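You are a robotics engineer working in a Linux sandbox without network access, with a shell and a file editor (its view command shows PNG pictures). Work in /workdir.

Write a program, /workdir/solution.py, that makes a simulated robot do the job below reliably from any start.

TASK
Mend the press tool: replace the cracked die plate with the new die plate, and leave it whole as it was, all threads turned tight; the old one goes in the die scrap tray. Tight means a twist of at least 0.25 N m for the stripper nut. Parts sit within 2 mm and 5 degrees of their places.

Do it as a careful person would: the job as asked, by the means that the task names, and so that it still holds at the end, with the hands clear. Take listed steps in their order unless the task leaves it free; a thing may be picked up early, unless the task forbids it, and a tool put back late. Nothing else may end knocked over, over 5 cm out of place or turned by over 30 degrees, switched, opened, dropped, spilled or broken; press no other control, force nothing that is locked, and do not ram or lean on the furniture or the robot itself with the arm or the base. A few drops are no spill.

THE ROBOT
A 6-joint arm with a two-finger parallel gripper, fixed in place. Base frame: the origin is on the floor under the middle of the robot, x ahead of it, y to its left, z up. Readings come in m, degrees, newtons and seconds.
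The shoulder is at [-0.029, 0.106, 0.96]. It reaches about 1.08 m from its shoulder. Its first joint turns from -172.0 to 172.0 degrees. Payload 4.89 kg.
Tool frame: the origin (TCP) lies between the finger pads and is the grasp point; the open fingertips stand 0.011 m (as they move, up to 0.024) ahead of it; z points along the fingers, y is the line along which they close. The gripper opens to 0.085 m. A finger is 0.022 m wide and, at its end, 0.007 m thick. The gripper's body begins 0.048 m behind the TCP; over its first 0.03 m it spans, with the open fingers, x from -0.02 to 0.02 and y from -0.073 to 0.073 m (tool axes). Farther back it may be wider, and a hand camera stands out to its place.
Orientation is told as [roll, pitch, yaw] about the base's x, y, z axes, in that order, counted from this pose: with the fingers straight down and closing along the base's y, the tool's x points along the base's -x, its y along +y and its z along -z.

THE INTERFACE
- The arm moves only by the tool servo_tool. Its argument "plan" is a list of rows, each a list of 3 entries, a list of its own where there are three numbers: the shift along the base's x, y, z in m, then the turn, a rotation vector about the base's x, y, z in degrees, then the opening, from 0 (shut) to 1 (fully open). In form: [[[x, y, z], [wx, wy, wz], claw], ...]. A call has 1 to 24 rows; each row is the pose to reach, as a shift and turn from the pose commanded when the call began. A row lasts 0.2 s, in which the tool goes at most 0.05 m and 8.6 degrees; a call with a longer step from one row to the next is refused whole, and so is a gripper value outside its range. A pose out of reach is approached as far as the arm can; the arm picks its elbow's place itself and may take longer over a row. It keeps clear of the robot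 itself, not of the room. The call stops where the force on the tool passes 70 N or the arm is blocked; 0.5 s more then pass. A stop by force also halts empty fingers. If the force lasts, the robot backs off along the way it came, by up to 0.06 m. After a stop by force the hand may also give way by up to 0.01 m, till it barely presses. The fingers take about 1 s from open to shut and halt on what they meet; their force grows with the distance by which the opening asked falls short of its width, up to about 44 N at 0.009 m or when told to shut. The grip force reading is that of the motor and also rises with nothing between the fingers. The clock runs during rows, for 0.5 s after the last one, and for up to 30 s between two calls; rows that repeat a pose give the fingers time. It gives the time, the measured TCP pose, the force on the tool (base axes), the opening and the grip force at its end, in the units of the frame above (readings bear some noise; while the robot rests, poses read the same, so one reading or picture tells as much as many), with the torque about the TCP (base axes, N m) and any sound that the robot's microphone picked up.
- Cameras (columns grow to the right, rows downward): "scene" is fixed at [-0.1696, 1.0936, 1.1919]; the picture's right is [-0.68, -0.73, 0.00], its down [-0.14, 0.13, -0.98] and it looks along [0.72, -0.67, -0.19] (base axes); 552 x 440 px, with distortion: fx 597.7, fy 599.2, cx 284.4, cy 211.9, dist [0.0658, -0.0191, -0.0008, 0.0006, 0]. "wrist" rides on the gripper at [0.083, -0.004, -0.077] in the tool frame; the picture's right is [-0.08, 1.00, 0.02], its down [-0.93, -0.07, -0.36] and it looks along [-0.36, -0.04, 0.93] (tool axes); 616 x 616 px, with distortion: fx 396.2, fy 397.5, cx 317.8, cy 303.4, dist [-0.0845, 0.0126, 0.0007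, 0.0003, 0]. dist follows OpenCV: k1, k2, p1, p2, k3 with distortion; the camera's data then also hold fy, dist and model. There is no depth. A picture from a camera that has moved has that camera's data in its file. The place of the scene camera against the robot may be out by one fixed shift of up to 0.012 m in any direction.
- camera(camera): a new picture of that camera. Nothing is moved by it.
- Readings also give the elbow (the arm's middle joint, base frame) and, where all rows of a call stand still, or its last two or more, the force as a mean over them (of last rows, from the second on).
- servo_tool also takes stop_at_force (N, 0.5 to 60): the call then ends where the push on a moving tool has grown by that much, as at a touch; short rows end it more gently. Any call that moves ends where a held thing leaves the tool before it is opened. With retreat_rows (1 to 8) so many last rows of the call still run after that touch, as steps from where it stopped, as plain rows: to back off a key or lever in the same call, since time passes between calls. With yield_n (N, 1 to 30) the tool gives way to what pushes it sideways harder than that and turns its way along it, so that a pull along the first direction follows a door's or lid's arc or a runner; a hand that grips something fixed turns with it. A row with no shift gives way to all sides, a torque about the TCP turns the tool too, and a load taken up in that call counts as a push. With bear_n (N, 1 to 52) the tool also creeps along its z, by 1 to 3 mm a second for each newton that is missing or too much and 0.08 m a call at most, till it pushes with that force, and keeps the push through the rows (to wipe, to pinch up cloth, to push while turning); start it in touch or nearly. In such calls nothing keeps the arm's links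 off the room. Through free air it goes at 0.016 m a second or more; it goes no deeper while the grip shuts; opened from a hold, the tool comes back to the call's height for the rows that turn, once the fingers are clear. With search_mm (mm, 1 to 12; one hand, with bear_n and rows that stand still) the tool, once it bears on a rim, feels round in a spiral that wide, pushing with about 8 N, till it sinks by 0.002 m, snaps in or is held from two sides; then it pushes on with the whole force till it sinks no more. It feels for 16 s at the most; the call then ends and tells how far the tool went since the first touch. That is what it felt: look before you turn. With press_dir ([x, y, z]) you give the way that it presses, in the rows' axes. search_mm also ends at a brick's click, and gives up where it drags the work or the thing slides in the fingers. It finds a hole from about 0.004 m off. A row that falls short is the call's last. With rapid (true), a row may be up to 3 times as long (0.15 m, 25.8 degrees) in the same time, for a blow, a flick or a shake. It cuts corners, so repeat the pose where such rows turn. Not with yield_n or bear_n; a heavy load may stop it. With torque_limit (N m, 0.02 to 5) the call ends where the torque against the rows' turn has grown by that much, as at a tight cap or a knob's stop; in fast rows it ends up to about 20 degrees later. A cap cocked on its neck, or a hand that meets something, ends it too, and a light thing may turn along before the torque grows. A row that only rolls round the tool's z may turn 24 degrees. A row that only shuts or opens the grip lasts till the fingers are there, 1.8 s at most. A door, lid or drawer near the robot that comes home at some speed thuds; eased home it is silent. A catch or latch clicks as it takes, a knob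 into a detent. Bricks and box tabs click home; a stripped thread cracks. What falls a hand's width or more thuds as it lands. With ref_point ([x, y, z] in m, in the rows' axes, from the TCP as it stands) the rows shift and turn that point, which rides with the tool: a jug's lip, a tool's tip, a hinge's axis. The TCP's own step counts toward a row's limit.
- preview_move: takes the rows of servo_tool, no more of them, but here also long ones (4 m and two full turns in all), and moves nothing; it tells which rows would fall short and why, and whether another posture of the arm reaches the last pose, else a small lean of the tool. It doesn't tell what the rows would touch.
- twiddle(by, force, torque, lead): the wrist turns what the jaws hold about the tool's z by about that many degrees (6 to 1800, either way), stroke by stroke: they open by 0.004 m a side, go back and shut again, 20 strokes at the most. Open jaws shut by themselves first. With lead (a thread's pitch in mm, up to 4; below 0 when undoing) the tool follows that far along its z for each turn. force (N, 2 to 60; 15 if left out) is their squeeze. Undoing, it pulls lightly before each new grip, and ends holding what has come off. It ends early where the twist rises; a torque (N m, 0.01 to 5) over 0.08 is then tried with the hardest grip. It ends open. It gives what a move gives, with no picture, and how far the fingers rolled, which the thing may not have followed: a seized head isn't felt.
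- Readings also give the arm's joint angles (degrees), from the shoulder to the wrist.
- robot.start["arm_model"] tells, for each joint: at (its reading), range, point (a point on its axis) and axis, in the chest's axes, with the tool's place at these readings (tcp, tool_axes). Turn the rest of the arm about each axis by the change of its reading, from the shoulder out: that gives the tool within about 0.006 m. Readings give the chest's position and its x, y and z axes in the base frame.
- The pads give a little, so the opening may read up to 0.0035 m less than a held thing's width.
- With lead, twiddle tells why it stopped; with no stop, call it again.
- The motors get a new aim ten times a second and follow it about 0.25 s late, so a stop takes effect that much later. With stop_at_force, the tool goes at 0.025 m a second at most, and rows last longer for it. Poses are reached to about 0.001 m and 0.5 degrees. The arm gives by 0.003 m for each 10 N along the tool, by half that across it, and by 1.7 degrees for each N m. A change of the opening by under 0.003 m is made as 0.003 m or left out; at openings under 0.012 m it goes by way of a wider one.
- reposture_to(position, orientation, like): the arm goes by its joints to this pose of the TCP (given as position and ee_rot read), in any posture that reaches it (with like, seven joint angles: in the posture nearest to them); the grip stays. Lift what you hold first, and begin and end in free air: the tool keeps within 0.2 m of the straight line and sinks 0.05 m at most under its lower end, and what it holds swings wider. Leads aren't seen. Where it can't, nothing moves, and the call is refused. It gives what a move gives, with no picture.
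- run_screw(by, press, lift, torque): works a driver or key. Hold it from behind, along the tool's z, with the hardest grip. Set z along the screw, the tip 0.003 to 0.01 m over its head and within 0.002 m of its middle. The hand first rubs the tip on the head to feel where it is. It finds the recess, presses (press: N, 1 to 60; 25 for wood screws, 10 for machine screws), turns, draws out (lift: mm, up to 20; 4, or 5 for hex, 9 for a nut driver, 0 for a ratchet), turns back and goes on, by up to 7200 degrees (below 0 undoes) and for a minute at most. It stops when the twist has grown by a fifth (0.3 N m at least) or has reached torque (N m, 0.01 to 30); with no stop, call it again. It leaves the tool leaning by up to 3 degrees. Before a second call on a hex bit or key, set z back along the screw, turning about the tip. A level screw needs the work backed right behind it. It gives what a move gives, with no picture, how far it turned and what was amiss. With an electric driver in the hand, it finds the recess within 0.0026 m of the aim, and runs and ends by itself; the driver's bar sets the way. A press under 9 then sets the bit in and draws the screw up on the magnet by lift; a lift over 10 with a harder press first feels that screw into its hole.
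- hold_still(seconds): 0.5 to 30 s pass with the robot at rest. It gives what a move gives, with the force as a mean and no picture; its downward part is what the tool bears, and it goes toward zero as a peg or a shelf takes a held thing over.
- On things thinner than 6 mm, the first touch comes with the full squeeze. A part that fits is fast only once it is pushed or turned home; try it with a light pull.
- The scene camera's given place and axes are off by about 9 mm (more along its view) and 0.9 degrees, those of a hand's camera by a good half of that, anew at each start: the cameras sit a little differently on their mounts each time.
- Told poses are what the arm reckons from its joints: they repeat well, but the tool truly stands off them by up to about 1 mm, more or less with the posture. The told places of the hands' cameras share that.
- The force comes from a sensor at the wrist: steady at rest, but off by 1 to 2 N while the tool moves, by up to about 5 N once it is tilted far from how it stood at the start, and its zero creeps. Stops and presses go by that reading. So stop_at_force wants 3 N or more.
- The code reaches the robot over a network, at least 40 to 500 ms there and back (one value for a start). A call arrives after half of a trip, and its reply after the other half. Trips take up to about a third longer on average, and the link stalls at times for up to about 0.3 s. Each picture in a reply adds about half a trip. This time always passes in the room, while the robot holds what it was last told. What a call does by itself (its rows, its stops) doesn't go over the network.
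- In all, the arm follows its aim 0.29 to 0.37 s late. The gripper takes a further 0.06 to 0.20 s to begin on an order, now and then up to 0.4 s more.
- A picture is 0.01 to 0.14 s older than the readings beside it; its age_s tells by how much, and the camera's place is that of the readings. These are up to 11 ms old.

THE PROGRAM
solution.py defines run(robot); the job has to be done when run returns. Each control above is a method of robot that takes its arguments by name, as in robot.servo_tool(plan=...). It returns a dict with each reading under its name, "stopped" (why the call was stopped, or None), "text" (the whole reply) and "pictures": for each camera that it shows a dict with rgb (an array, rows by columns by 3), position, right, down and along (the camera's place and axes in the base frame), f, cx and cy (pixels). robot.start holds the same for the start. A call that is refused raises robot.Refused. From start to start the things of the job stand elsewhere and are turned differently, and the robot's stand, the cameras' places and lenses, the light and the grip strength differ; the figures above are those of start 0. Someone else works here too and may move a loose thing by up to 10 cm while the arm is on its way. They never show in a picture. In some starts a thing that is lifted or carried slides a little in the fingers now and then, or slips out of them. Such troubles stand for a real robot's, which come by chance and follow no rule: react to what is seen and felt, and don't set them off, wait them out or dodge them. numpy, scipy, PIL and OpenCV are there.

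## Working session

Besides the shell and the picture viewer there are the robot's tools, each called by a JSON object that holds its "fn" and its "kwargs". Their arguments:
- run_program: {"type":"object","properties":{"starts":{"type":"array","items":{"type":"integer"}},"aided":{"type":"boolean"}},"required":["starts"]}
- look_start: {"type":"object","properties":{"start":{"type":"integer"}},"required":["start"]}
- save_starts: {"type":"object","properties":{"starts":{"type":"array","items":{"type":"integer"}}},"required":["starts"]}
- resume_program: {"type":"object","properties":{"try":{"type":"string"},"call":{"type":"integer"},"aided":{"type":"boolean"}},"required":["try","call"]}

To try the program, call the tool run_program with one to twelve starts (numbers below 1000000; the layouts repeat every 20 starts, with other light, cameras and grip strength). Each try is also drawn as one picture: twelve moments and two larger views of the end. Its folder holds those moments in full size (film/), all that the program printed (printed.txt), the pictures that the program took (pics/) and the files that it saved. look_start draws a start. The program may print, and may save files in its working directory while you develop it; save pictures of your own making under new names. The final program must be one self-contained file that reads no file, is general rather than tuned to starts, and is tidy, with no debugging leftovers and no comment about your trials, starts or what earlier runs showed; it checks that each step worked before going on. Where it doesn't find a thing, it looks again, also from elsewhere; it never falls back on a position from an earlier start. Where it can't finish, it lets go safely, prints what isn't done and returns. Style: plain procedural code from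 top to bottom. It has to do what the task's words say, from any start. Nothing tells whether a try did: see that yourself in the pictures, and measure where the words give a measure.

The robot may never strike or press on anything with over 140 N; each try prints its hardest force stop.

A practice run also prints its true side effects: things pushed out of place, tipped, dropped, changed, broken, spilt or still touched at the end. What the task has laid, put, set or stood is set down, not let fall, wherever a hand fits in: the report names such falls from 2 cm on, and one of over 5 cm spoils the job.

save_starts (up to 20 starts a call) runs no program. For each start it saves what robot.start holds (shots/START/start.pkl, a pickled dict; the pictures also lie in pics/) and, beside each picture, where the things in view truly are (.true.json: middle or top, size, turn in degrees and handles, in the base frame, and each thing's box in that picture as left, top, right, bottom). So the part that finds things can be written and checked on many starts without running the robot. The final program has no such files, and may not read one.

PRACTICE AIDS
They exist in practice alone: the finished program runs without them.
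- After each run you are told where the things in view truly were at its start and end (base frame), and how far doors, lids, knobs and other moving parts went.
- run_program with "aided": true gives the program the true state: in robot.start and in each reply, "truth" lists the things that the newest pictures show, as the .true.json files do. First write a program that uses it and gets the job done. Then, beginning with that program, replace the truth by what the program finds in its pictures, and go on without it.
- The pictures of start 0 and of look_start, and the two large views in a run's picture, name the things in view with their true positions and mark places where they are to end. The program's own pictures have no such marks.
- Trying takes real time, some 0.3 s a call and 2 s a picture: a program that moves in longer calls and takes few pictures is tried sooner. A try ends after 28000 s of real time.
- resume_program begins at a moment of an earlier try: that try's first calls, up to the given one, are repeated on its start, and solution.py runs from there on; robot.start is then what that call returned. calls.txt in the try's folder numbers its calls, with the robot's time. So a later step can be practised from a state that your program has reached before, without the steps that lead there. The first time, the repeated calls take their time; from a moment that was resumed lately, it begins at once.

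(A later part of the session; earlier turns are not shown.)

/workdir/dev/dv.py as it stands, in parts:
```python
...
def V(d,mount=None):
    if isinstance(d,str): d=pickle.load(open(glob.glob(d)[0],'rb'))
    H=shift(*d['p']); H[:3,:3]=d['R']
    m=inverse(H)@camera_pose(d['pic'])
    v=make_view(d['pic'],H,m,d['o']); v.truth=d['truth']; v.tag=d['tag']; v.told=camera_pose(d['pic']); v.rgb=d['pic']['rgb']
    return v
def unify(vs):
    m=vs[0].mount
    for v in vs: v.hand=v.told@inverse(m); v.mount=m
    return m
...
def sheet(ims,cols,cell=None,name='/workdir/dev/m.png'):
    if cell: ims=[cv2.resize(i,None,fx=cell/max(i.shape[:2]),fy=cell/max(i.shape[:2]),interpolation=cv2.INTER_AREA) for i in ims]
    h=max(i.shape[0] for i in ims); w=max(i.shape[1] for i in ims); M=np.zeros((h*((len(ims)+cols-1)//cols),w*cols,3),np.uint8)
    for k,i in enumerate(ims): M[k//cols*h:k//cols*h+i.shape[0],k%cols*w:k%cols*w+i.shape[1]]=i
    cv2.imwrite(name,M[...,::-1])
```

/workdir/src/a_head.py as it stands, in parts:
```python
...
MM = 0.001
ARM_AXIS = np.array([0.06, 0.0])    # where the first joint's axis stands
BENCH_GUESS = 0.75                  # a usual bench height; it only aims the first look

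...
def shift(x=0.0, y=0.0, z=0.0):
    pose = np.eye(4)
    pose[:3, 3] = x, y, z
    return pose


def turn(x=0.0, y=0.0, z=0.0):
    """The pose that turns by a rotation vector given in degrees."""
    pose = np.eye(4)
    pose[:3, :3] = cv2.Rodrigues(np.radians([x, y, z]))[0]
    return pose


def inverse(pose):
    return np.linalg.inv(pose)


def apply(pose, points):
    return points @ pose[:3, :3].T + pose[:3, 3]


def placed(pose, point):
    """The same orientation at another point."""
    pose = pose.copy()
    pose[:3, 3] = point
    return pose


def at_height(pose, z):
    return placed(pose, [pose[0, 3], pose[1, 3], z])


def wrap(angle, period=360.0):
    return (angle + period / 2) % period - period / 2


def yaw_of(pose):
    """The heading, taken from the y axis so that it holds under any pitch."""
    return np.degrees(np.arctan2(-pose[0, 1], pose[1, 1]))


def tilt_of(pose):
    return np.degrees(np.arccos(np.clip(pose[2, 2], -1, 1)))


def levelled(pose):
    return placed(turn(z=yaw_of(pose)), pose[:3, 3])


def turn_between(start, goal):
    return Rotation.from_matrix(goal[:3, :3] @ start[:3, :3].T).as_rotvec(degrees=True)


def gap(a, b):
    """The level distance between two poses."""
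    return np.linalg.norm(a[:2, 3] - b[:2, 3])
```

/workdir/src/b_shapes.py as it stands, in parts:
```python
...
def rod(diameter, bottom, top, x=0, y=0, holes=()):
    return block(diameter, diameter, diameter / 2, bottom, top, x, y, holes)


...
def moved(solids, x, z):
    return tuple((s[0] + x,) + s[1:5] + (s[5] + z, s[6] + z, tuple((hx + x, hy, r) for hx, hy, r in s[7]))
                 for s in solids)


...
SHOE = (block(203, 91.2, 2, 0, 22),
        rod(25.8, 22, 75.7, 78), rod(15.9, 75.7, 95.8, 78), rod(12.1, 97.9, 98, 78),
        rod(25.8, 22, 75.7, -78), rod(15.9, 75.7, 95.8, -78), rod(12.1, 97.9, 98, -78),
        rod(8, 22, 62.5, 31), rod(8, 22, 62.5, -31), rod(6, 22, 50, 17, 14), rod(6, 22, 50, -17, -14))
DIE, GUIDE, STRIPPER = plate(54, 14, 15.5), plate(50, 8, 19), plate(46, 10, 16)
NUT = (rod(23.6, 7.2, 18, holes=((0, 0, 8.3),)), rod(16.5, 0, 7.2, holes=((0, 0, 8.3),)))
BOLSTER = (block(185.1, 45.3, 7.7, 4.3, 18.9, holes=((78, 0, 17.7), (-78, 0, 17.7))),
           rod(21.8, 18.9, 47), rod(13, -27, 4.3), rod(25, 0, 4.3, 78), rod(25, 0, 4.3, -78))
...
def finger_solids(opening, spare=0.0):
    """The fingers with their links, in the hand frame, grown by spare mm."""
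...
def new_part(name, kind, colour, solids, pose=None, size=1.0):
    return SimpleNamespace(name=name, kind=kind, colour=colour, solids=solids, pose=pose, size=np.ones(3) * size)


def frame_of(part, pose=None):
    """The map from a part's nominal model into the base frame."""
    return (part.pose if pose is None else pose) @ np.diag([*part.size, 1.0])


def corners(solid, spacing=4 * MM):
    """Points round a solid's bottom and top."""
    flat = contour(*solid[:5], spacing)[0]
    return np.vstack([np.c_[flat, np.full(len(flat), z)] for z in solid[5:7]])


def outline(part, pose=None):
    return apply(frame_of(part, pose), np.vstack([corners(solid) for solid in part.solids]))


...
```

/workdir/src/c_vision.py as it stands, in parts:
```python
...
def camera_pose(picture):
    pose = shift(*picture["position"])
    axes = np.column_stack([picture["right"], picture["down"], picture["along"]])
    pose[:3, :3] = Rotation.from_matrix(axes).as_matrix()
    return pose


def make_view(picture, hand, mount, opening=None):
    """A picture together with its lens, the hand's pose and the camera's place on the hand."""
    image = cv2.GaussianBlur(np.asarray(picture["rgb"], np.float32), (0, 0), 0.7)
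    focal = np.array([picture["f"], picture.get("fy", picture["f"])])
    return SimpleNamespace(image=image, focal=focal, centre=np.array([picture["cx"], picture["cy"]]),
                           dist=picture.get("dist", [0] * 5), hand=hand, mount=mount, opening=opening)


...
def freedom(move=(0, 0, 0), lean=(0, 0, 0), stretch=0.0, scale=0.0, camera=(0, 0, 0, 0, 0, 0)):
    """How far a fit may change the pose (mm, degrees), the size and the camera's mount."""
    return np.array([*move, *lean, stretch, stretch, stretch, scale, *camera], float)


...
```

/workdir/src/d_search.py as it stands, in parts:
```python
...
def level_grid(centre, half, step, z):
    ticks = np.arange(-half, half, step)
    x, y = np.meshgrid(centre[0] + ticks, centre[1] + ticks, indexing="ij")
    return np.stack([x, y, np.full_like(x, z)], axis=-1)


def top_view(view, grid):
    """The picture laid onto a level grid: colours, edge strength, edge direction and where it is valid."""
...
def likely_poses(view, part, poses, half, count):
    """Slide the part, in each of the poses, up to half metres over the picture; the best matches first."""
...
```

```bash
cd /workdir && cat >> dev/dv.py <<'E'
import json,time,os
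def T(i,name):
    for f in sorted(glob.glob(f'/workdir/shots/{i%20}/pics/*.true.json')+glob.glob(f'/workdir/shots/{i%20+20}/pics/*.true.json')):
        for t in json.load(open(f))['things']:
            if t['name']==name and 'centre' in t: return t
E
cat > dev/t7.py <<'E'
exec(open('/workdir/dev/dv.py').read())
for i in range(20):
    B=T(i,'punch bolster'); c=np.array(B['centre']); F=shift(*c)@turn(z=B['yaw']+90); o=[]
    for n in ('die scrap tray','new die plate','leaflet'):
        t=T(i,n)
        o.append('%s %s r%.2f y%4d'%(n[:4],apply(inverse(F),np.array(t['centre']))[:2],np.linalg.norm(t['centre'][:2]-ARM_AXIS),wrap(t['yaw']-B['yaw'],180)) if t else n[:4]+' --')
    print(i,'s%.2f'%(B['size'][0]/.186),'yaw',B['yaw'],'robot',apply(inverse(F),np.array([.06,0,0]))[:2],' | '.join(o))
E
python dev/t7.py; python - <<'E'
import pickle
d=pickle.load(open('/workdir/shots/0/start.pkl','rb'))
print({k:(v if k not in('pictures','text') else '') for k,v in d.items()}); print({k:v for k,v in d['pictures']['wrist'].items() if k!='rgb'})
E
```

```text
0 s0.96 yaw -103.0 robot [-0.59 -0.54] die  [ 0.12 -0.28] r0.75 y   2 | new  [-0.05 -0.21] r0.63 y   6 | leaf --
1 s0.98 yaw -92.0 robot [-0.62 -0.39] die  -- | new  [-0.1  -0.23] r0.54 y -51 | leaf --
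2 s1.08 yaw -97.0 robot [-0.69 -0.47] die  -- | new  [-0.12 -0.11] r0.67 y   6 | leaf --
3 s1.06 yaw -93.0 robot [-0.81 -0.17] die  [-0.17 -0.32] r0.66 y -81 | new  [-0.19 -0.15] r0.62 y  -6 | leaf --
4 s0.94 yaw -85.0 robot [-0.72 -0.04] die  -- | new  [-0.21 -0.31] r0.57 y -33 | leaf --
5 s0.92 yaw -164.0 robot [-0.48 -0.55] die  [ 0.1  -0.24] r0.66 y -53 | new  [-0.13 -0.06] r0.60 y  22 | leaf --
6 s1.07 yaw -75.0 robot [-0.68 -0.26] die  -- | new  [-0.11 -0.03] r0.61 y  -7 | leaf --
7 s1.04 yaw -102.0 robot [-0.69 -0.26] die  -- | new  [-0.1  -0.39] r0.60 y  24 | leaf --
8 s0.95 yaw -103.0 robot [-0.49 -0.58] die  [ 0.03 -0.41] r0.55 y  -3 | new  [-0.06 -0.18] r0.59 y  11 | leaf --
9 s1.03 yaw -70.0 robot [-0.65 -0.37] die  [ 0.   -0.27] r0.66 y   8 | new  [-0.15 -0.14] r0.55 y  27 | leaf --
10 s0.94 yaw -112.0 robot [-0.58 -0.51] die  -- | new  [-0.02 -0.25] r0.62 y  47 | leaf --
11 s1.02 yaw -82.0 robot [-0.59 -0.48] die  [ 0.09 -0.23] r0.72 y  16 | new  [-0.11 -0.38] r0.49 y  57 | leaf --
12 s0.97 yaw -93.0 robot [-0.68 -0.32] die  [-0.04 -0.24] r0.64 y -22 | new  [-0.18 -0.05] r0.57 y -54 | leaf --
13 s0.98 yaw -104.0 robot [-0.58 -0.53] die  -- | new  [-0.04 -0.31] r0.58 y -84 | leaf --
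14 s1.04 yaw -108.0 robot [-0.61 -0.4 ] die  [ 0.04 -0.28] r0.66 y  21 | new  [-0.15 -0.27] r0.48 y -79 | leaf --
15 s1.06 yaw -78.0 robot [-0.82 -0.28] die  -- | new  [-0.15 -0.14] r0.68 y  38 | leaf --
16 s1.01 yaw -102.0 robot [-0.67 -0.29] die  -- | new  [-0.11 -0.17] r0.56 y  43 | leaf --
17 s0.92 yaw -98.0 robot [-0.65 -0.54] die  [-0.14 -0.11] r0.67 y   8 | new  [-0.05 -0.41] r0.61 y -84 | leaf --
18 s0.96 yaw -77.0 robot [-0.82 -0.31] die  -- | new  [-0.14 -0.1 ] r0.71 y  18 | leaf --
19 s0.95 yaw -65.0 robot [-0.76 -0.22] die  [-0.04 -0.32] r0.73 y -36 | new  [-0.14 -0.13] r0.63 y  -6 | leaf --
{'stopped': None, 'text': '', 'time': 0.0, 'position': [0.3436, 0.4131, 1.1373], 'ee_rot': [0.0, 0.0, 0.0], 'contact_force': [0.1, -0.1, 0.0], 'moment': [0.03, 0.02, 0.0], 'opening': 0.0853, 'grip_force': 0.1, 'joint angles': [40.0, -1.3, 0.0, 92.1, 90.8, 90.0, 40.0], 'elbow': [0.0481, -0.0012, 1.3853], 'chest position': [0.0, 0.0001, 0.96], 'chest axes': [[1.0, -0.0002, 0.0], [0.0002, 1.0, 0.0], [0.0, 0.0, 1.0]], 'pictures': '', 'arm_model': {'at': [40.04, -1.27, 0.0, 92.08, 90.85, 90.0, 40.03], 'range': [[-170.0, 170.0], [-95.0, 112.0], [0.0, 0.0], [2.0, 164.0], [-66.0, 273.0], [-170.0, 170.0], [-175.0, 175.0]], 'point': [[0.06, 0.0, 0.0], [-0.0288, 0.1056, 0.0], [-0.0288, 0.1056, 0.0], [0.0483, -0.0007, 0.4249], [0.3483, 0.2515, 0.4194], [0.2666, 0.3487, 0.4194], [0.3432, 0.4131, 0.3195]], 'axis': [[0.0, 0.0, 1.0], [-0.6434, 0.7655, 0.0], [0.0, 0.0, 0.0], [-0.6434, 0.7655, 0.0], [0.6434, -0.7655, 0.0], [-0.7655, -0.6434, -0.0008], [0.0006, 0.0005, -1.0]], 'slides': [False, False, False, False, False, False, False], 'tcp': [0.3433, 0.4132, 0.1774], 'tool_axes': [[-1.0, -0.0003, -0.0006], [-0.0003, 1.0, 0.0005], [0.0006, 0.0005, -1.0]]}}
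{'position': array([0.2605, 0.4094, 1.2138]), 'right': array([ 0.0768,  0.9968, -0.0186]), 'down': array([ 0.9317, -0.0651,  0.3572]), 'along': array([ 0.3548, -0.0448, -0.9339]), 'f': 396.2, 'cx': 317.8, 'cy': 303.4, 'fy': 397.5, 'dist': array([-0.0845,  0.0126,  0.0007,  0.0003,  0.    ]), 'model': 'radial', 'age_s': 0.051}
```

```bash
cd /workdir && grep -n -i -E "twid|nut" runs/004_start0/printed.txt | cut -c1-330 | head -30; grep -n -i -E "twid|undo|off" runs/003_start0/printed.txt | cut -c1-420 | head -8
```

```text
3:nut t 311.0 p [0.7475, 0.369, 0.8233] rot [0.1, 0.0, -12.9] F [1.5, 2.5, 1.6] M [0.0, 0.0, 0.04] o 0.04 g 0.0 stop None {}
4:twiddle t 375.1 p [0.7475, 0.3684, 0.8252] rot [-0.4, -0.1, 166.9] F [0.2, -0.3, -0.1] M [0.05, 0.03, -0.01] o 0.0344 g 0.2 stop None {'mean force': [0.11, -0.12, -0.16], 'fingers rolled': -721.0, 'strokes': 6}
6:twiddle t 441.5 p [0.7478, 0.3684, 0.8275] rot [0.0, -1.0, 166.6] F [0.3, 0.1, -0.2] M [-0.02, 0.07, -0.01] o 0.0344 g 0.1 stop None {'mean force': [0.28, -0.06, -0.11], 'fingers rolled': -720.0, 'strokes': 5}
8:twiddle t 507.5 p [0.7482, 0.3686, 0.8302] rot [0.6, -0.9, 166.0] F [0.3, -0.3, 0.0] M [0.05, 0.04, -0.01] o 0.0344 g 0.0 stop None {'mean force': [0.19, -0.14, -0.15], 'fingers rolled': -720.0, 'strokes': 5}
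10:twiddle t 526.2 p [0.7472, 0.3685, 0.8358] rot [0.6, -0.8, 166.1] F [0.2, -0.3, -1.0] M [0.04, 0.03, -0.02] o 0.0229 g 43.4 stop it has come off its thread and is still held {'fingers rolled': -180.0, 'strokes': 2}
50:nut on t 686.8 p [0.7604, 0.4262, 0.8314] rot [-0.2, 0.2, -13.0] F [-1.9, -2.1, -2.1] M [0.08, 0.02, 0.0] o 0.0229 g 43.5 stop stopped in row 6: the force on the tool changed by as much as was asked; the commanded pose now lies on the row's line, as far along as the tool got {'stopped in row 6': "the force on the tool changed
52:twiddle t 753.6 p [0.7603, 0.4258, 0.8341] rot [0.5, -0.5, -133.2] F [0.7, 0.0, 0.3] M [0.02, 0.1, -0.02] o 0.0344 g 0.0 stop None {'mean force': [0.57, 0.02, 0.1], 'fingers rolled': 1020.0, 'strokes': 7}
55:twiddle t 818.7 p [0.7613, 0.4261, 0.8311] rot [-0.6, -0.6, -132.8] F [0.5, 0.2, 0.3] M [-0.02, 0.08, -0.01] o 0.0344 g 0.1 stop None {'mean force': [0.6, -0.11, 0.09], 'fingers rolled': 900.0, 'strokes': 6}
58:twiddle t 869.6 p [0.7612, 0.4262, 0.83] rot [-0.8, 0.6, -55.3] F [0.3, -0.1, 0.1] M [0.03, 0.06, -0.02] o 0.0344 g 0.0 stop the twist at the wrist rose to the torque asked for {'mean force': [0.4, -0.12, -0.06], 'fingers rolled': 501.0, 'strokes': 5}
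61:nut on t 887.7 p [0.7475, 0.3683, 0.8263] rot [0.3, 0.1, -13.4] F [0.7, 0.6, 0.7] M [-0.08, 0.09, -0.01] o 0.0 g 31.6 stop stopped in row 10: the force on the tool changed by as much as was asked; the commanded pose now lies on the row's line, as far along as the tool got {'stopped in row 10': "the force on the tool changed b
63:twiddle t 890.1 p [0.7475, 0.3683, 0.8263] rot [0.3, 0.1, -13.4] F [0.6, 0.4, 0.5] M [-0.04, 0.09, -0.01] o 0.0 g 31.5 stop the jaws are shut, and hold nothing {'mean force': [0.65, 0.23, 0.62], 'fingers rolled': 0.0, 'strokes': 0}
32:twiddle t 142.8 p [0.7615, 0.4264, 0.8252] rot [0.3, 0.2, 176.7] F [0.0, -0.2, -0.1] M [0.03, 0.0, -0.02] o 0.0344 g 0.0 stop None {'mean force': [-0.18, -0.24, -0.17], 'fingers rolled': -820.0, 'strokes': 6}
48:twiddle t 207.4 p [0.761, 0.4265, 0.8276] rot [-0.1, 0.3, 176.1] F [-0.2, 0.1, 0.0] M [-0.01, -0.03, -0.01] o 0.0344 g 0.1 stop None {'mean force': [0.04, 0.2, 0.02], 'fingers rolled': -720.0, 'strokes': 5}
64:twiddle t 272.6 p [0.761, 0.4263, 0.8301] rot [-0.7, -0.1, 175.9] F [0.1, -0.3, -0.3] M [0.03, 0.0, -0.01] o 0.0344 g 0.0 stop None {'mean force': [0.0, -0.09, -0.18], 'fingers rolled': -720.0, 'strokes': 5}
80:twiddle t 291.1 p [0.7615, 0.4258, 0.8353] rot [-0.5, -0.3, 175.8] F [-0.2, 0.2, -0.5] M [-0.03, -0.02, -0.01] o 0.0229 g 43.5 stop it has come off its thread and is still held {'fingers rolled': -180.0, 'strokes': 2}
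94:stopped: it has come off its thread and is still held
```

```bash
cd /workdir && sed -n 50,51p runs/004_start0/printed.txt | cut -c1-260
cat > src/e_arm.py <<'E'
# ---------------------------------------------------------------- the arm

class Mishap(Exception):
    """A step went wrong and can be tried again."""


class Stuck(Exception):
    """The job cannot go on."""


def hand_of(cell):
    pose = shift(*cell.reading["position"])
    pose[:3, :3] = Rotation.from_euler("xyz", cell.reading["ee_rot"], degrees=True).as_matrix()
    return pose


def bearing(point):
    x, y = point[:2] - ARM_AXIS
    return np.degrees(np.arctan2(y, x))


def posture(hand):
    """The arm's swing, the hand's heading against it, and the distance from shoulder to wrist."""
    wrist = apply(hand, np.array([0, 0, 0.242]))
    swing = bearing(wrist) - np.degrees(np.arcsin(0.134 / max(np.linalg.norm(wrist[:2] - ARM_AXIS), 0.134)))
    sideways = turn(z=swing)[:3, 1]
    link = np.cross(sideways, hand[:3, 2])
    wrist -= 0.1 * link / max(np.linalg.norm(link), 1e-6) + 0.134 * sideways
    return swing, wrap(yaw_of(hand) - swing), np.linalg.norm(wrist - [*ARM_AXIS, SHOULDER_HEIGHT])


def strain(hand):
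    """How awkward a pose is for the arm; it cannot take those over 1."""
    _, heading, stretch = posture(hand)
    return abs(heading) / 165 + 9 * (stretch > 0.807) + 9 * (tilt_of(hand) > 50)


def within_reach(hand):
    """The pose, drawn toward the robot as far as needed."""
    inward = -0.005 * turn(z=bearing(hand[:3, 3]))[:3, 0]
    while posture(hand)[2] > 0.8:
        hand = shift(*inward) @ hand
    return hand


def line(start, goal, step, angle=7.0):
    """Poses from start to goal; the hand turns the way that its last joint allows."""
    yaws = [sum(posture(pose)[:2]) for pose in (start, goal)]
    ends = [np.r_[pose[:3, 3], lean_of(pose), yaw] for pose, yaw in zip((start, goal), yaws)]
    change = ends[1] - ends[0]
    count = int(max(np.linalg.norm(change[:3]) / step, np.linalg.norm(change[3:]) / angle)) + 1
    return [shift(*v[:3]) @ turn(*v[3:6]) @ turn(z=v[6]) for v in np.linspace(*ends, count + 1)[1:]]


def note(cell, reading):
    """Keep a reply of the robot; returns why the call stopped, if it did."""
    cell.reading, cell.view = reading, None
    stopped = reading["stopped"] or ""
    if "left the tool" in stopped:
        cell.loaded = False
        raise Mishap("it slipped out of the fingers")
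    return stopped


def servo(cell, poses, **options):
    here = hand_of(cell)
    plan = [[(pose[:3, 3] - here[:3, 3]).tolist(), turn_between(here, pose).tolist(), cell.claw] for pose in poses]
    return note(cell, cell.robot.servo_tool(plan=plan, **options))


def move(cell, goals, step=0.035, **options):
    """Go through the goals in straight lines; returns whether a touch that was asked for ended it."""
    poses = [hand_of(cell)]
    for goal in goals:
        poses += line(poses[-1], goal, step)
    for first in range(1, len(poses), 22):
        chunk = poses[first:first + 22]
        stopped = servo(cell, chunk + chunk[-1:], **options)
        if stopped and options:
            return True
        if stopped or distance(hand_of(cell), chunk[-1]) > 0.008:
            raise Mishap(stopped or "the arm fell short")
    return False


def align(cell, goal):
    """Go to the pose and take out what is left over."""
    for _ in range(3):
        move(cell, [goal], 0.01)
        if distance(hand_of(cell), goal) < 0.25 * MM and np.linalg.norm(turn_between(hand_of(cell), goal)) < 0.3:
            break


def feel(cell, goal, force=5, step=0.005):
    """Go slowly toward the goal; returns whether something was in the way."""
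    return move(cell, [goal], step, stop_at_force=force)


def set_jaws(cell, opening):
    cell.claw = float(min(opening / FULL_OPENING, 1))
    servo(cell, [hand_of(cell)] * 2)


def look(cell):
    if cell.view is None:
        picture = cell.robot.camera(camera="wrist")["pictures"]["wrist"]
        hand = camera_pose(picture) @ inverse(cell.told_mount)
        cell.view = make_view(picture, hand, cell.mount, cell.reading["opening"])
    return cell.view


E
cat > src/f_room.py <<'E'
# ---------------------------------------------------------------- room to move

def others_than(cell, part):
    return [other for other in cell.parts if other is not part and not other.lost]


def screens(cell, part=None):
    """The parts that may hide the given one."""
    return [other for other in others_than(cell, part) if other.kind != "tray"]


def cells_of(cell, points):
    indices = np.round((points[..., :2] - cell.grid[0, 0, :2]) / GRID_STEP)
    return np.clip(indices, 0, len(cell.grid) - 1).astype(np.int32)


def part_heights(cell, without=None):
    """A map of how high the known parts stand over the bench."""
    top = np.zeros(cell.grid.shape[:2], np.float32)
    for part in others_than(cell, without):
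        for solid in part.solids:
            points = apply(frame_of(part), corners(solid))
            hull = cv2.convexHull(cells_of(cell, points)[:, ::-1].copy())
            height, layer = float(points[:, 2].max() - cell.bench), np.zeros_like(top)
            cv2.fillConvexPoly(layer, hull, TRAY_FLOOR if part.kind == "tray" else height)
            top = np.maximum(top, cv2.polylines(layer, [hull], True, height))
    return top


def distance_to(mask):
    return ndimage.distance_transform_edt(~mask) * GRID_STEP


def bare_bench(cell, view):
    """Where the picture shows bare bench: plain, joined to and coloured like what lies round the parts."""
    colours, strength, _, valid = top_view(view, cell.grid)
    shade = np.log(cv2.GaussianBlur(colours, (0, 0), 1) + 4)
    chroma = shade - shade.mean(axis=2, keepdims=True)
    away = distance_to(part_heights(cell) > 0)
    plain = valid & (strength < 9) & (away > 0)
    beside = plain & (away > 0.01) & (away < 0.06)
    if beside.sum() < 200:
        return np.zeros_like(plain)
    plain &= np.linalg.norm(chroma - np.median(chroma[beside], axis=0), axis=2) < 0.1
    plain &= np.abs(shade - np.median(shade[beside], axis=0)).mean(axis=2) < 0.55
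    labels, count = ndimage.label(ndimage.binary_opening(plain, iterations=2))
    joined = np.bincount(labels[beside], minlength=count + 1) > 100
    return joined[labels] & (labels > 0)


def without_stains(bare):
    labels, _ = ndimage.label(~bare)
    return bare | (np.bincount(labels.ravel()) * GRID_STEP ** 2 < 0.04 ** 2)[labels]


def map_ground(cell, views):
    """Heights to keep above wherever no bare bench was seen; they rise behind the press, where the leaflet leans."""
    cell.grid = level_grid(cell.shoe.pose[:3, 3], 0.6, GRID_STEP, cell.bench)
    bare = np.any([bare_bench(cell, view) for view in views], axis=0)
    away = distance_to(without_stains(bare | (distance_to(part_heights(cell) > 0) < 0.016)))
    behind = apply(inverse(cell.shoe.pose), cell.grid)[..., 1] > 0.08
    cell.ground = np.where(away > 0, np.where(behind, np.clip(2.5 * away, 0.05, 0.28), 0.05), 0).astype(np.float32)


def heights(cell, without=None, margin=0.0):
    width = 2 * round(margin / GRID_STEP) + 1
    return cv2.dilate(np.maximum(cell.ground, part_heights(cell, without)),
                      cv2.getStructuringElement(cv2.MORPH_ELLIPSE, (width, width)))


def hand_points(cell, opening):
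    """Points on the fingers, the camera, the gripper's body and the wrist, in the hand frame."""
    x, y, z = cell.mount[:3, 3] / MM
    solids = finger_solids(opening) + (rod(36, z - 6, z + 30, x, y), rod(16, z - 6, z, x, y),
                                       rod(80, 80, 130), rod(124, 180, 300))
    return np.vstack([corners(solid) for solid in solids])


def headroom(cell, top, points):
    """How far the points could sink before one of them meets something."""
    return (points[:, 2] - cell.bench - top[tuple(cells_of(cell, points).T)]).min()


def travel(cell, goal, load=None):
    """Go over everything on the way to the goal, or to straight above it if it is too low for that.

    A load is carried no higher than it has to be.
    """
    here = hand_of(cell)
    points = [hand_points(cell, cell.reading["opening"]),
              outline(load, load.hold) if load else hand_points(cell, cell.claw * FULL_OPENING)]
    top = np.maximum(heights(cell, load, 0.01), 0.01) + 0.012
    poses = [here] + line(here, goal, 0.006, 2.3)
    lowest = np.array([pose[2, 3] - headroom(cell, top, apply(pose, np.vstack(points))) for pose in poses])
    if not load:
        lowest = np.maximum(lowest, [pose[2, 3] for pose in poses])
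    poses = [at_height(pose, z) for pose, z in zip(poses, ndimage.maximum_filter1d(lowest, 9))]
    move(cell, poses[:-1:3] + [poses[-1], at_height(goal, lowest[-1])], 0.022)


def free_spot(cell, room, without=None):
    """The spot of bench nearest to the press that has so much room round it, or else the roomiest."""
    top = heights(cell, without)
    space = np.minimum(distance_to(top > 0), distance_to(top > 0.06) - 0.04)
    radius = np.linalg.norm(cell.grid[..., :2] - ARM_AXIS, axis=2)
    local = apply(inverse(cell.shoe.pose), cell.grid)
    space[(radius < 0.42) | (radius > 0.85) | (local[..., 1] > 0.05)] = 0
    best = (30 * np.minimum(space, room) - np.linalg.norm(local, axis=2)).argmax()
    if space.ravel()[best] < 0.04:
        raise Stuck("there is no free spot on the bench")
    return cell.grid.reshape(-1, 3)[best]


E
python - <<'E'
s=open('/workdir/src/a_head.py').read()
s=s.replace('''def yaw_of(pose):
    """The heading, taken from the y axis so that it holds under any pitch."""
    return np.degrees(np.arctan2(-pose[0, 1], pose[1, 1]))


def tilt_of(pose):
    return np.degrees(np.arccos(np.clip(pose[2, 2], -1, 1)))
''','''def tilt_of(pose):
    return np.degrees(np.arccos(np.clip(pose[2, 2], -1, 1)))


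def lean_of(pose):
    """The rotation vector that tips the vertical onto the pose's z axis."""
    axis = np.array([-pose[1, 2], pose[0, 2], 0])
    return axis * tilt_of(pose) / max(np.linalg.norm(axis), 1e-9)


def yaw_of(pose):
    """The turn about the vertical that is left once the lean is taken out."""
    return np.degrees(np.arctan2(pose[1, 0] - pose[0, 1], pose[0, 0] + pose[1, 1]))
''')
s=s.replace('''def levelled(pose):
    return placed(turn(z=yaw_of(pose)), pose[:3, 3])
''','''def levelled(pose):
    """The upright pose that keeps the heading of the x or y axis, whichever lies flatter."""
    x, y = pose[:2, 0] if abs(pose[2, 0]) < abs(pose[2, 1]) else (pose[1, 1], -pose[0, 1])
    return placed(turn(z=np.degrees(np.arctan2(y, x))), pose[:3, 3])
''')
s=s.replace('''def gap(a, b):''','''def distance(a, b):
    return np.linalg.norm(a[:3, 3] - b[:3, 3])


def gap(a, b):''')
s=s.replace('''BENCH_GUESS = 0.75 ''','''SHOULDER_HEIGHT = 0.96
FULL_OPENING = 0.085
GRID_STEP = 0.002                   # of the map of the bench
TRAY_FLOOR = 0.0035
THREAD_PITCH = 1.25                 # mm
TIGHT_TWIST = 0.4                   # N m, safely over the 0.25 that counts as tight
BENCH_GUESS = 0.75 ''')
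open('/workdir/src/a_head.py','w').write(s)
s=open('/workdir/src/b_shapes.py').read()
s=s.replace('''    return SimpleNamespace(name=name, kind=kind, colour=colour, solids=solids, pose=pose, size=np.ones(3) * size)''',
'''    """seat is the part's pose on the shoe, hold its pose in the hand; a lost part has to be searched for."""
    return SimpleNamespace(name=name, kind=kind, colour=colour, solids=solids, pose=pose, size=np.ones(3) * size,
                           seat=None, hold=None, lost=pose is None)''')
open('/workdir/src/b_shapes.py','w').write(s)
E
cat > dev/t8.py <<'E'
exec(open('/workdir/dev/dv.py').read())
# offline calibration of run 005 + bare bench maps
SEATS=[(DIE,0,22),(GUIDE,0,36),(STRIPPER,0,44),(NUT,31,54),(NUT,-31,54)]
PRESS=moved(BOLSTER,0,.076)+SHOE+sum((moved(s,x*MM,z*MM) for s,x,z in SEATS),())
ims=[];cal={}
for i in range(1,13):
    B=T(i,'punch bolster'); s=B['size'][0]/.186*.996; z0=T(i,'new die plate')['foot_top_z'][0]
    vs=[V(f'runs/005_start{i}/my_0{k}*') for k in (1,4,6,7,5,2,3)]; m0=unify(vs)
    press=new_part('press','press','red',PRESS,np.eye(4)); c=B['centre']; res=[]
    for sc in (.94,1,1.06):
        press.size=np.ones(3)*sc
        for score,p in likely_poses(vs[0],press,[shift(c[0]+.03,c[1],.75)@turn(z=a) for a in range(0,180,5)],.25,3):
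            t=new_part('press','press','red',PRESS,p,sc); q=fit(vs[:1],t,freedom((20,20,15),(0,0,6),scale=.03),reaches=(10,8,5,3,2,2)); res.append((q,score,t))
    res.sort(key=lambda r:-r[0]); press=res[0][2]; qs=[res[0][0]]
    for n in range(2,6):
        for v in vs: v.mount=vs[0].mount
        qs.append(fit(vs[:n],press,freedom((10,10,15),(0,0,3),scale=.04,camera=(4,4,8,.7,.7,.7)),reaches=(24,16,10,6,4,3,2,2)))
    d=z0-press.pose[2,3]; press.pose=shift(z=d)@press.pose; m=shift(z=d)@vs[0].mount
    for v in vs: v.mount=m
    if apply(inverse(press.pose),np.array([.06,0,0]))[1]>0: press.pose=press.pose@turn(z=180)
    print(i,np.array(qs),[round(r[0],2) for r in res],(press.pose[:2,3]-c[:2])*1000,round(wrap(yaw_of(press.pose)-B['yaw'],180),1),round(press.size[0]/s,4),round(d*1000,1))
    cal[i]=dict(told=m0,mount=m,pose=press.pose,s=press.size[0],z0=z0)
    cell=SimpleNamespace(parts=[press],shoe=press,bench=z0)
    map_ground(cell,vs)
    col=np.zeros(cell.grid.shape,np.float32)
    for v in (vs[5],vs[6],vs[0]):
        c_,_,_,ok=top_view(v,cell.grid); col[ok]=c_[ok]
    e=(cell.ground>0); col[e]=col[e]*.5+[0,0,90]; ims.append(col.astype(np.uint8)[::-1,::-1])
sheet(ims,4,480); pickle.dump(cal,open('dev/cal5.pkl','wb'))
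E
time python dev/t8.py
```

```text
nut on t 686.8 p [0.7604, 0.4262, 0.8314] rot [-0.2, 0.2, -13.0] F [-1.9, -2.1, -2.1] M [0.08, 0.02, 0.0] o 0.0229 g 43.5 stop stopped in row 6: the force on the tool changed by as much as was asked; the commanded pose now lies on the row's line, as far along 
    [([0.761, 0.426, 0.81], -17.0, 0), ([0.901, 0.367, 0.753], -11.0, 68)]
1 [0.83 0.85 0.85 0.86 0.87] [0.83, 0.83, 0.82, 0.4, 0.4, 0.35, 0.35, 0.3, 0.28] [0.41 0.62] 0.1 1.0004 -2.1
2 [0.81 0.82 0.82 0.84 0.85] [0.81, 0.81, 0.81, 0.8, 0.8, 0.8, 0.5, 0.38, 0.27] [ 0.29 -0.07] 0.2 0.9988 -3.3
3 [0.83 0.85 0.85 0.85 0.86] [0.83, 0.83, 0.83, 0.83, 0.83, 0.83, 0.47, 0.37, 0.3] [-0.42  0.83] 0.4 1.0001 1.6
4 [0.78 0.82 0.83 0.85 0.86] [0.78, 0.48, 0.32, 0.29, 0.27, 0.23, 0.12, 0.11, 0.1] [-0.44 -0.9 ] 0.6 0.9969 -1.0
5 [0.77 0.74 0.74 0.74 0.75] [0.77, 0.75, 0.66, 0.4, 0.39, 0.33, 0.23, 0.23, 0.12] [ 1.1  -0.12] -0.5 1.0007 7.7
6 [0.85 0.87 0.87 0.87 0.87] [0.85, 0.85, 0.85, 0.85, 0.51, 0.47, 0.41, 0.4, 0.34] [0.22 0.26] -0.4 0.9968 -1.6
7 [0.82 0.85 0.86 0.87 0.87] [0.82, 0.81, 0.81, 0.81, 0.81, 0.48, 0.45, 0.41, 0.27] [0.17 1.  ] -0.2 0.9971 -3.3
8 [0.83 0.84 0.84 0.85 0.87] [0.83, 0.83, 0.83, 0.82, 0.63, 0.35, 0.31, 0.31, 0.3] [ 0.32 -0.44] 0.4 1.0003 -0.0
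9 [0.84 0.86 0.86 0.86 0.87] [0.84, 0.84, 0.84, 0.84, 0.41, 0.36, 0.35, 0.33, 0.3] [0.42 0.08] 0.1 1.0007 -2.0
10 [0.82 0.84 0.84 0.85 0.86] [0.82, 0.82, 0.82, 0.82, 0.37, 0.37, 0.34, 0.29, 0.26] [0.91 0.15] 0.5 1.0004 1.3
11 [0.83 0.84 0.85 0.87 0.88] [0.83, 0.83, 0.83, 0.83, 0.43, 0.43, 0.37, 0.33, 0.3] [ 0.58 -0.46] -0.0 1.0 0.5
12 [0.8  0.83 0.85 0.87 0.87] [0.8, 0.79, 0.79, 0.79, 0.21, 0.21, 0.2, 0.14, 0.13] [ 0.13 -0.48] 0.6 1.0004 -0.1
real	0m49.712s
user	1m4.163s
sys	0m0.419s
```

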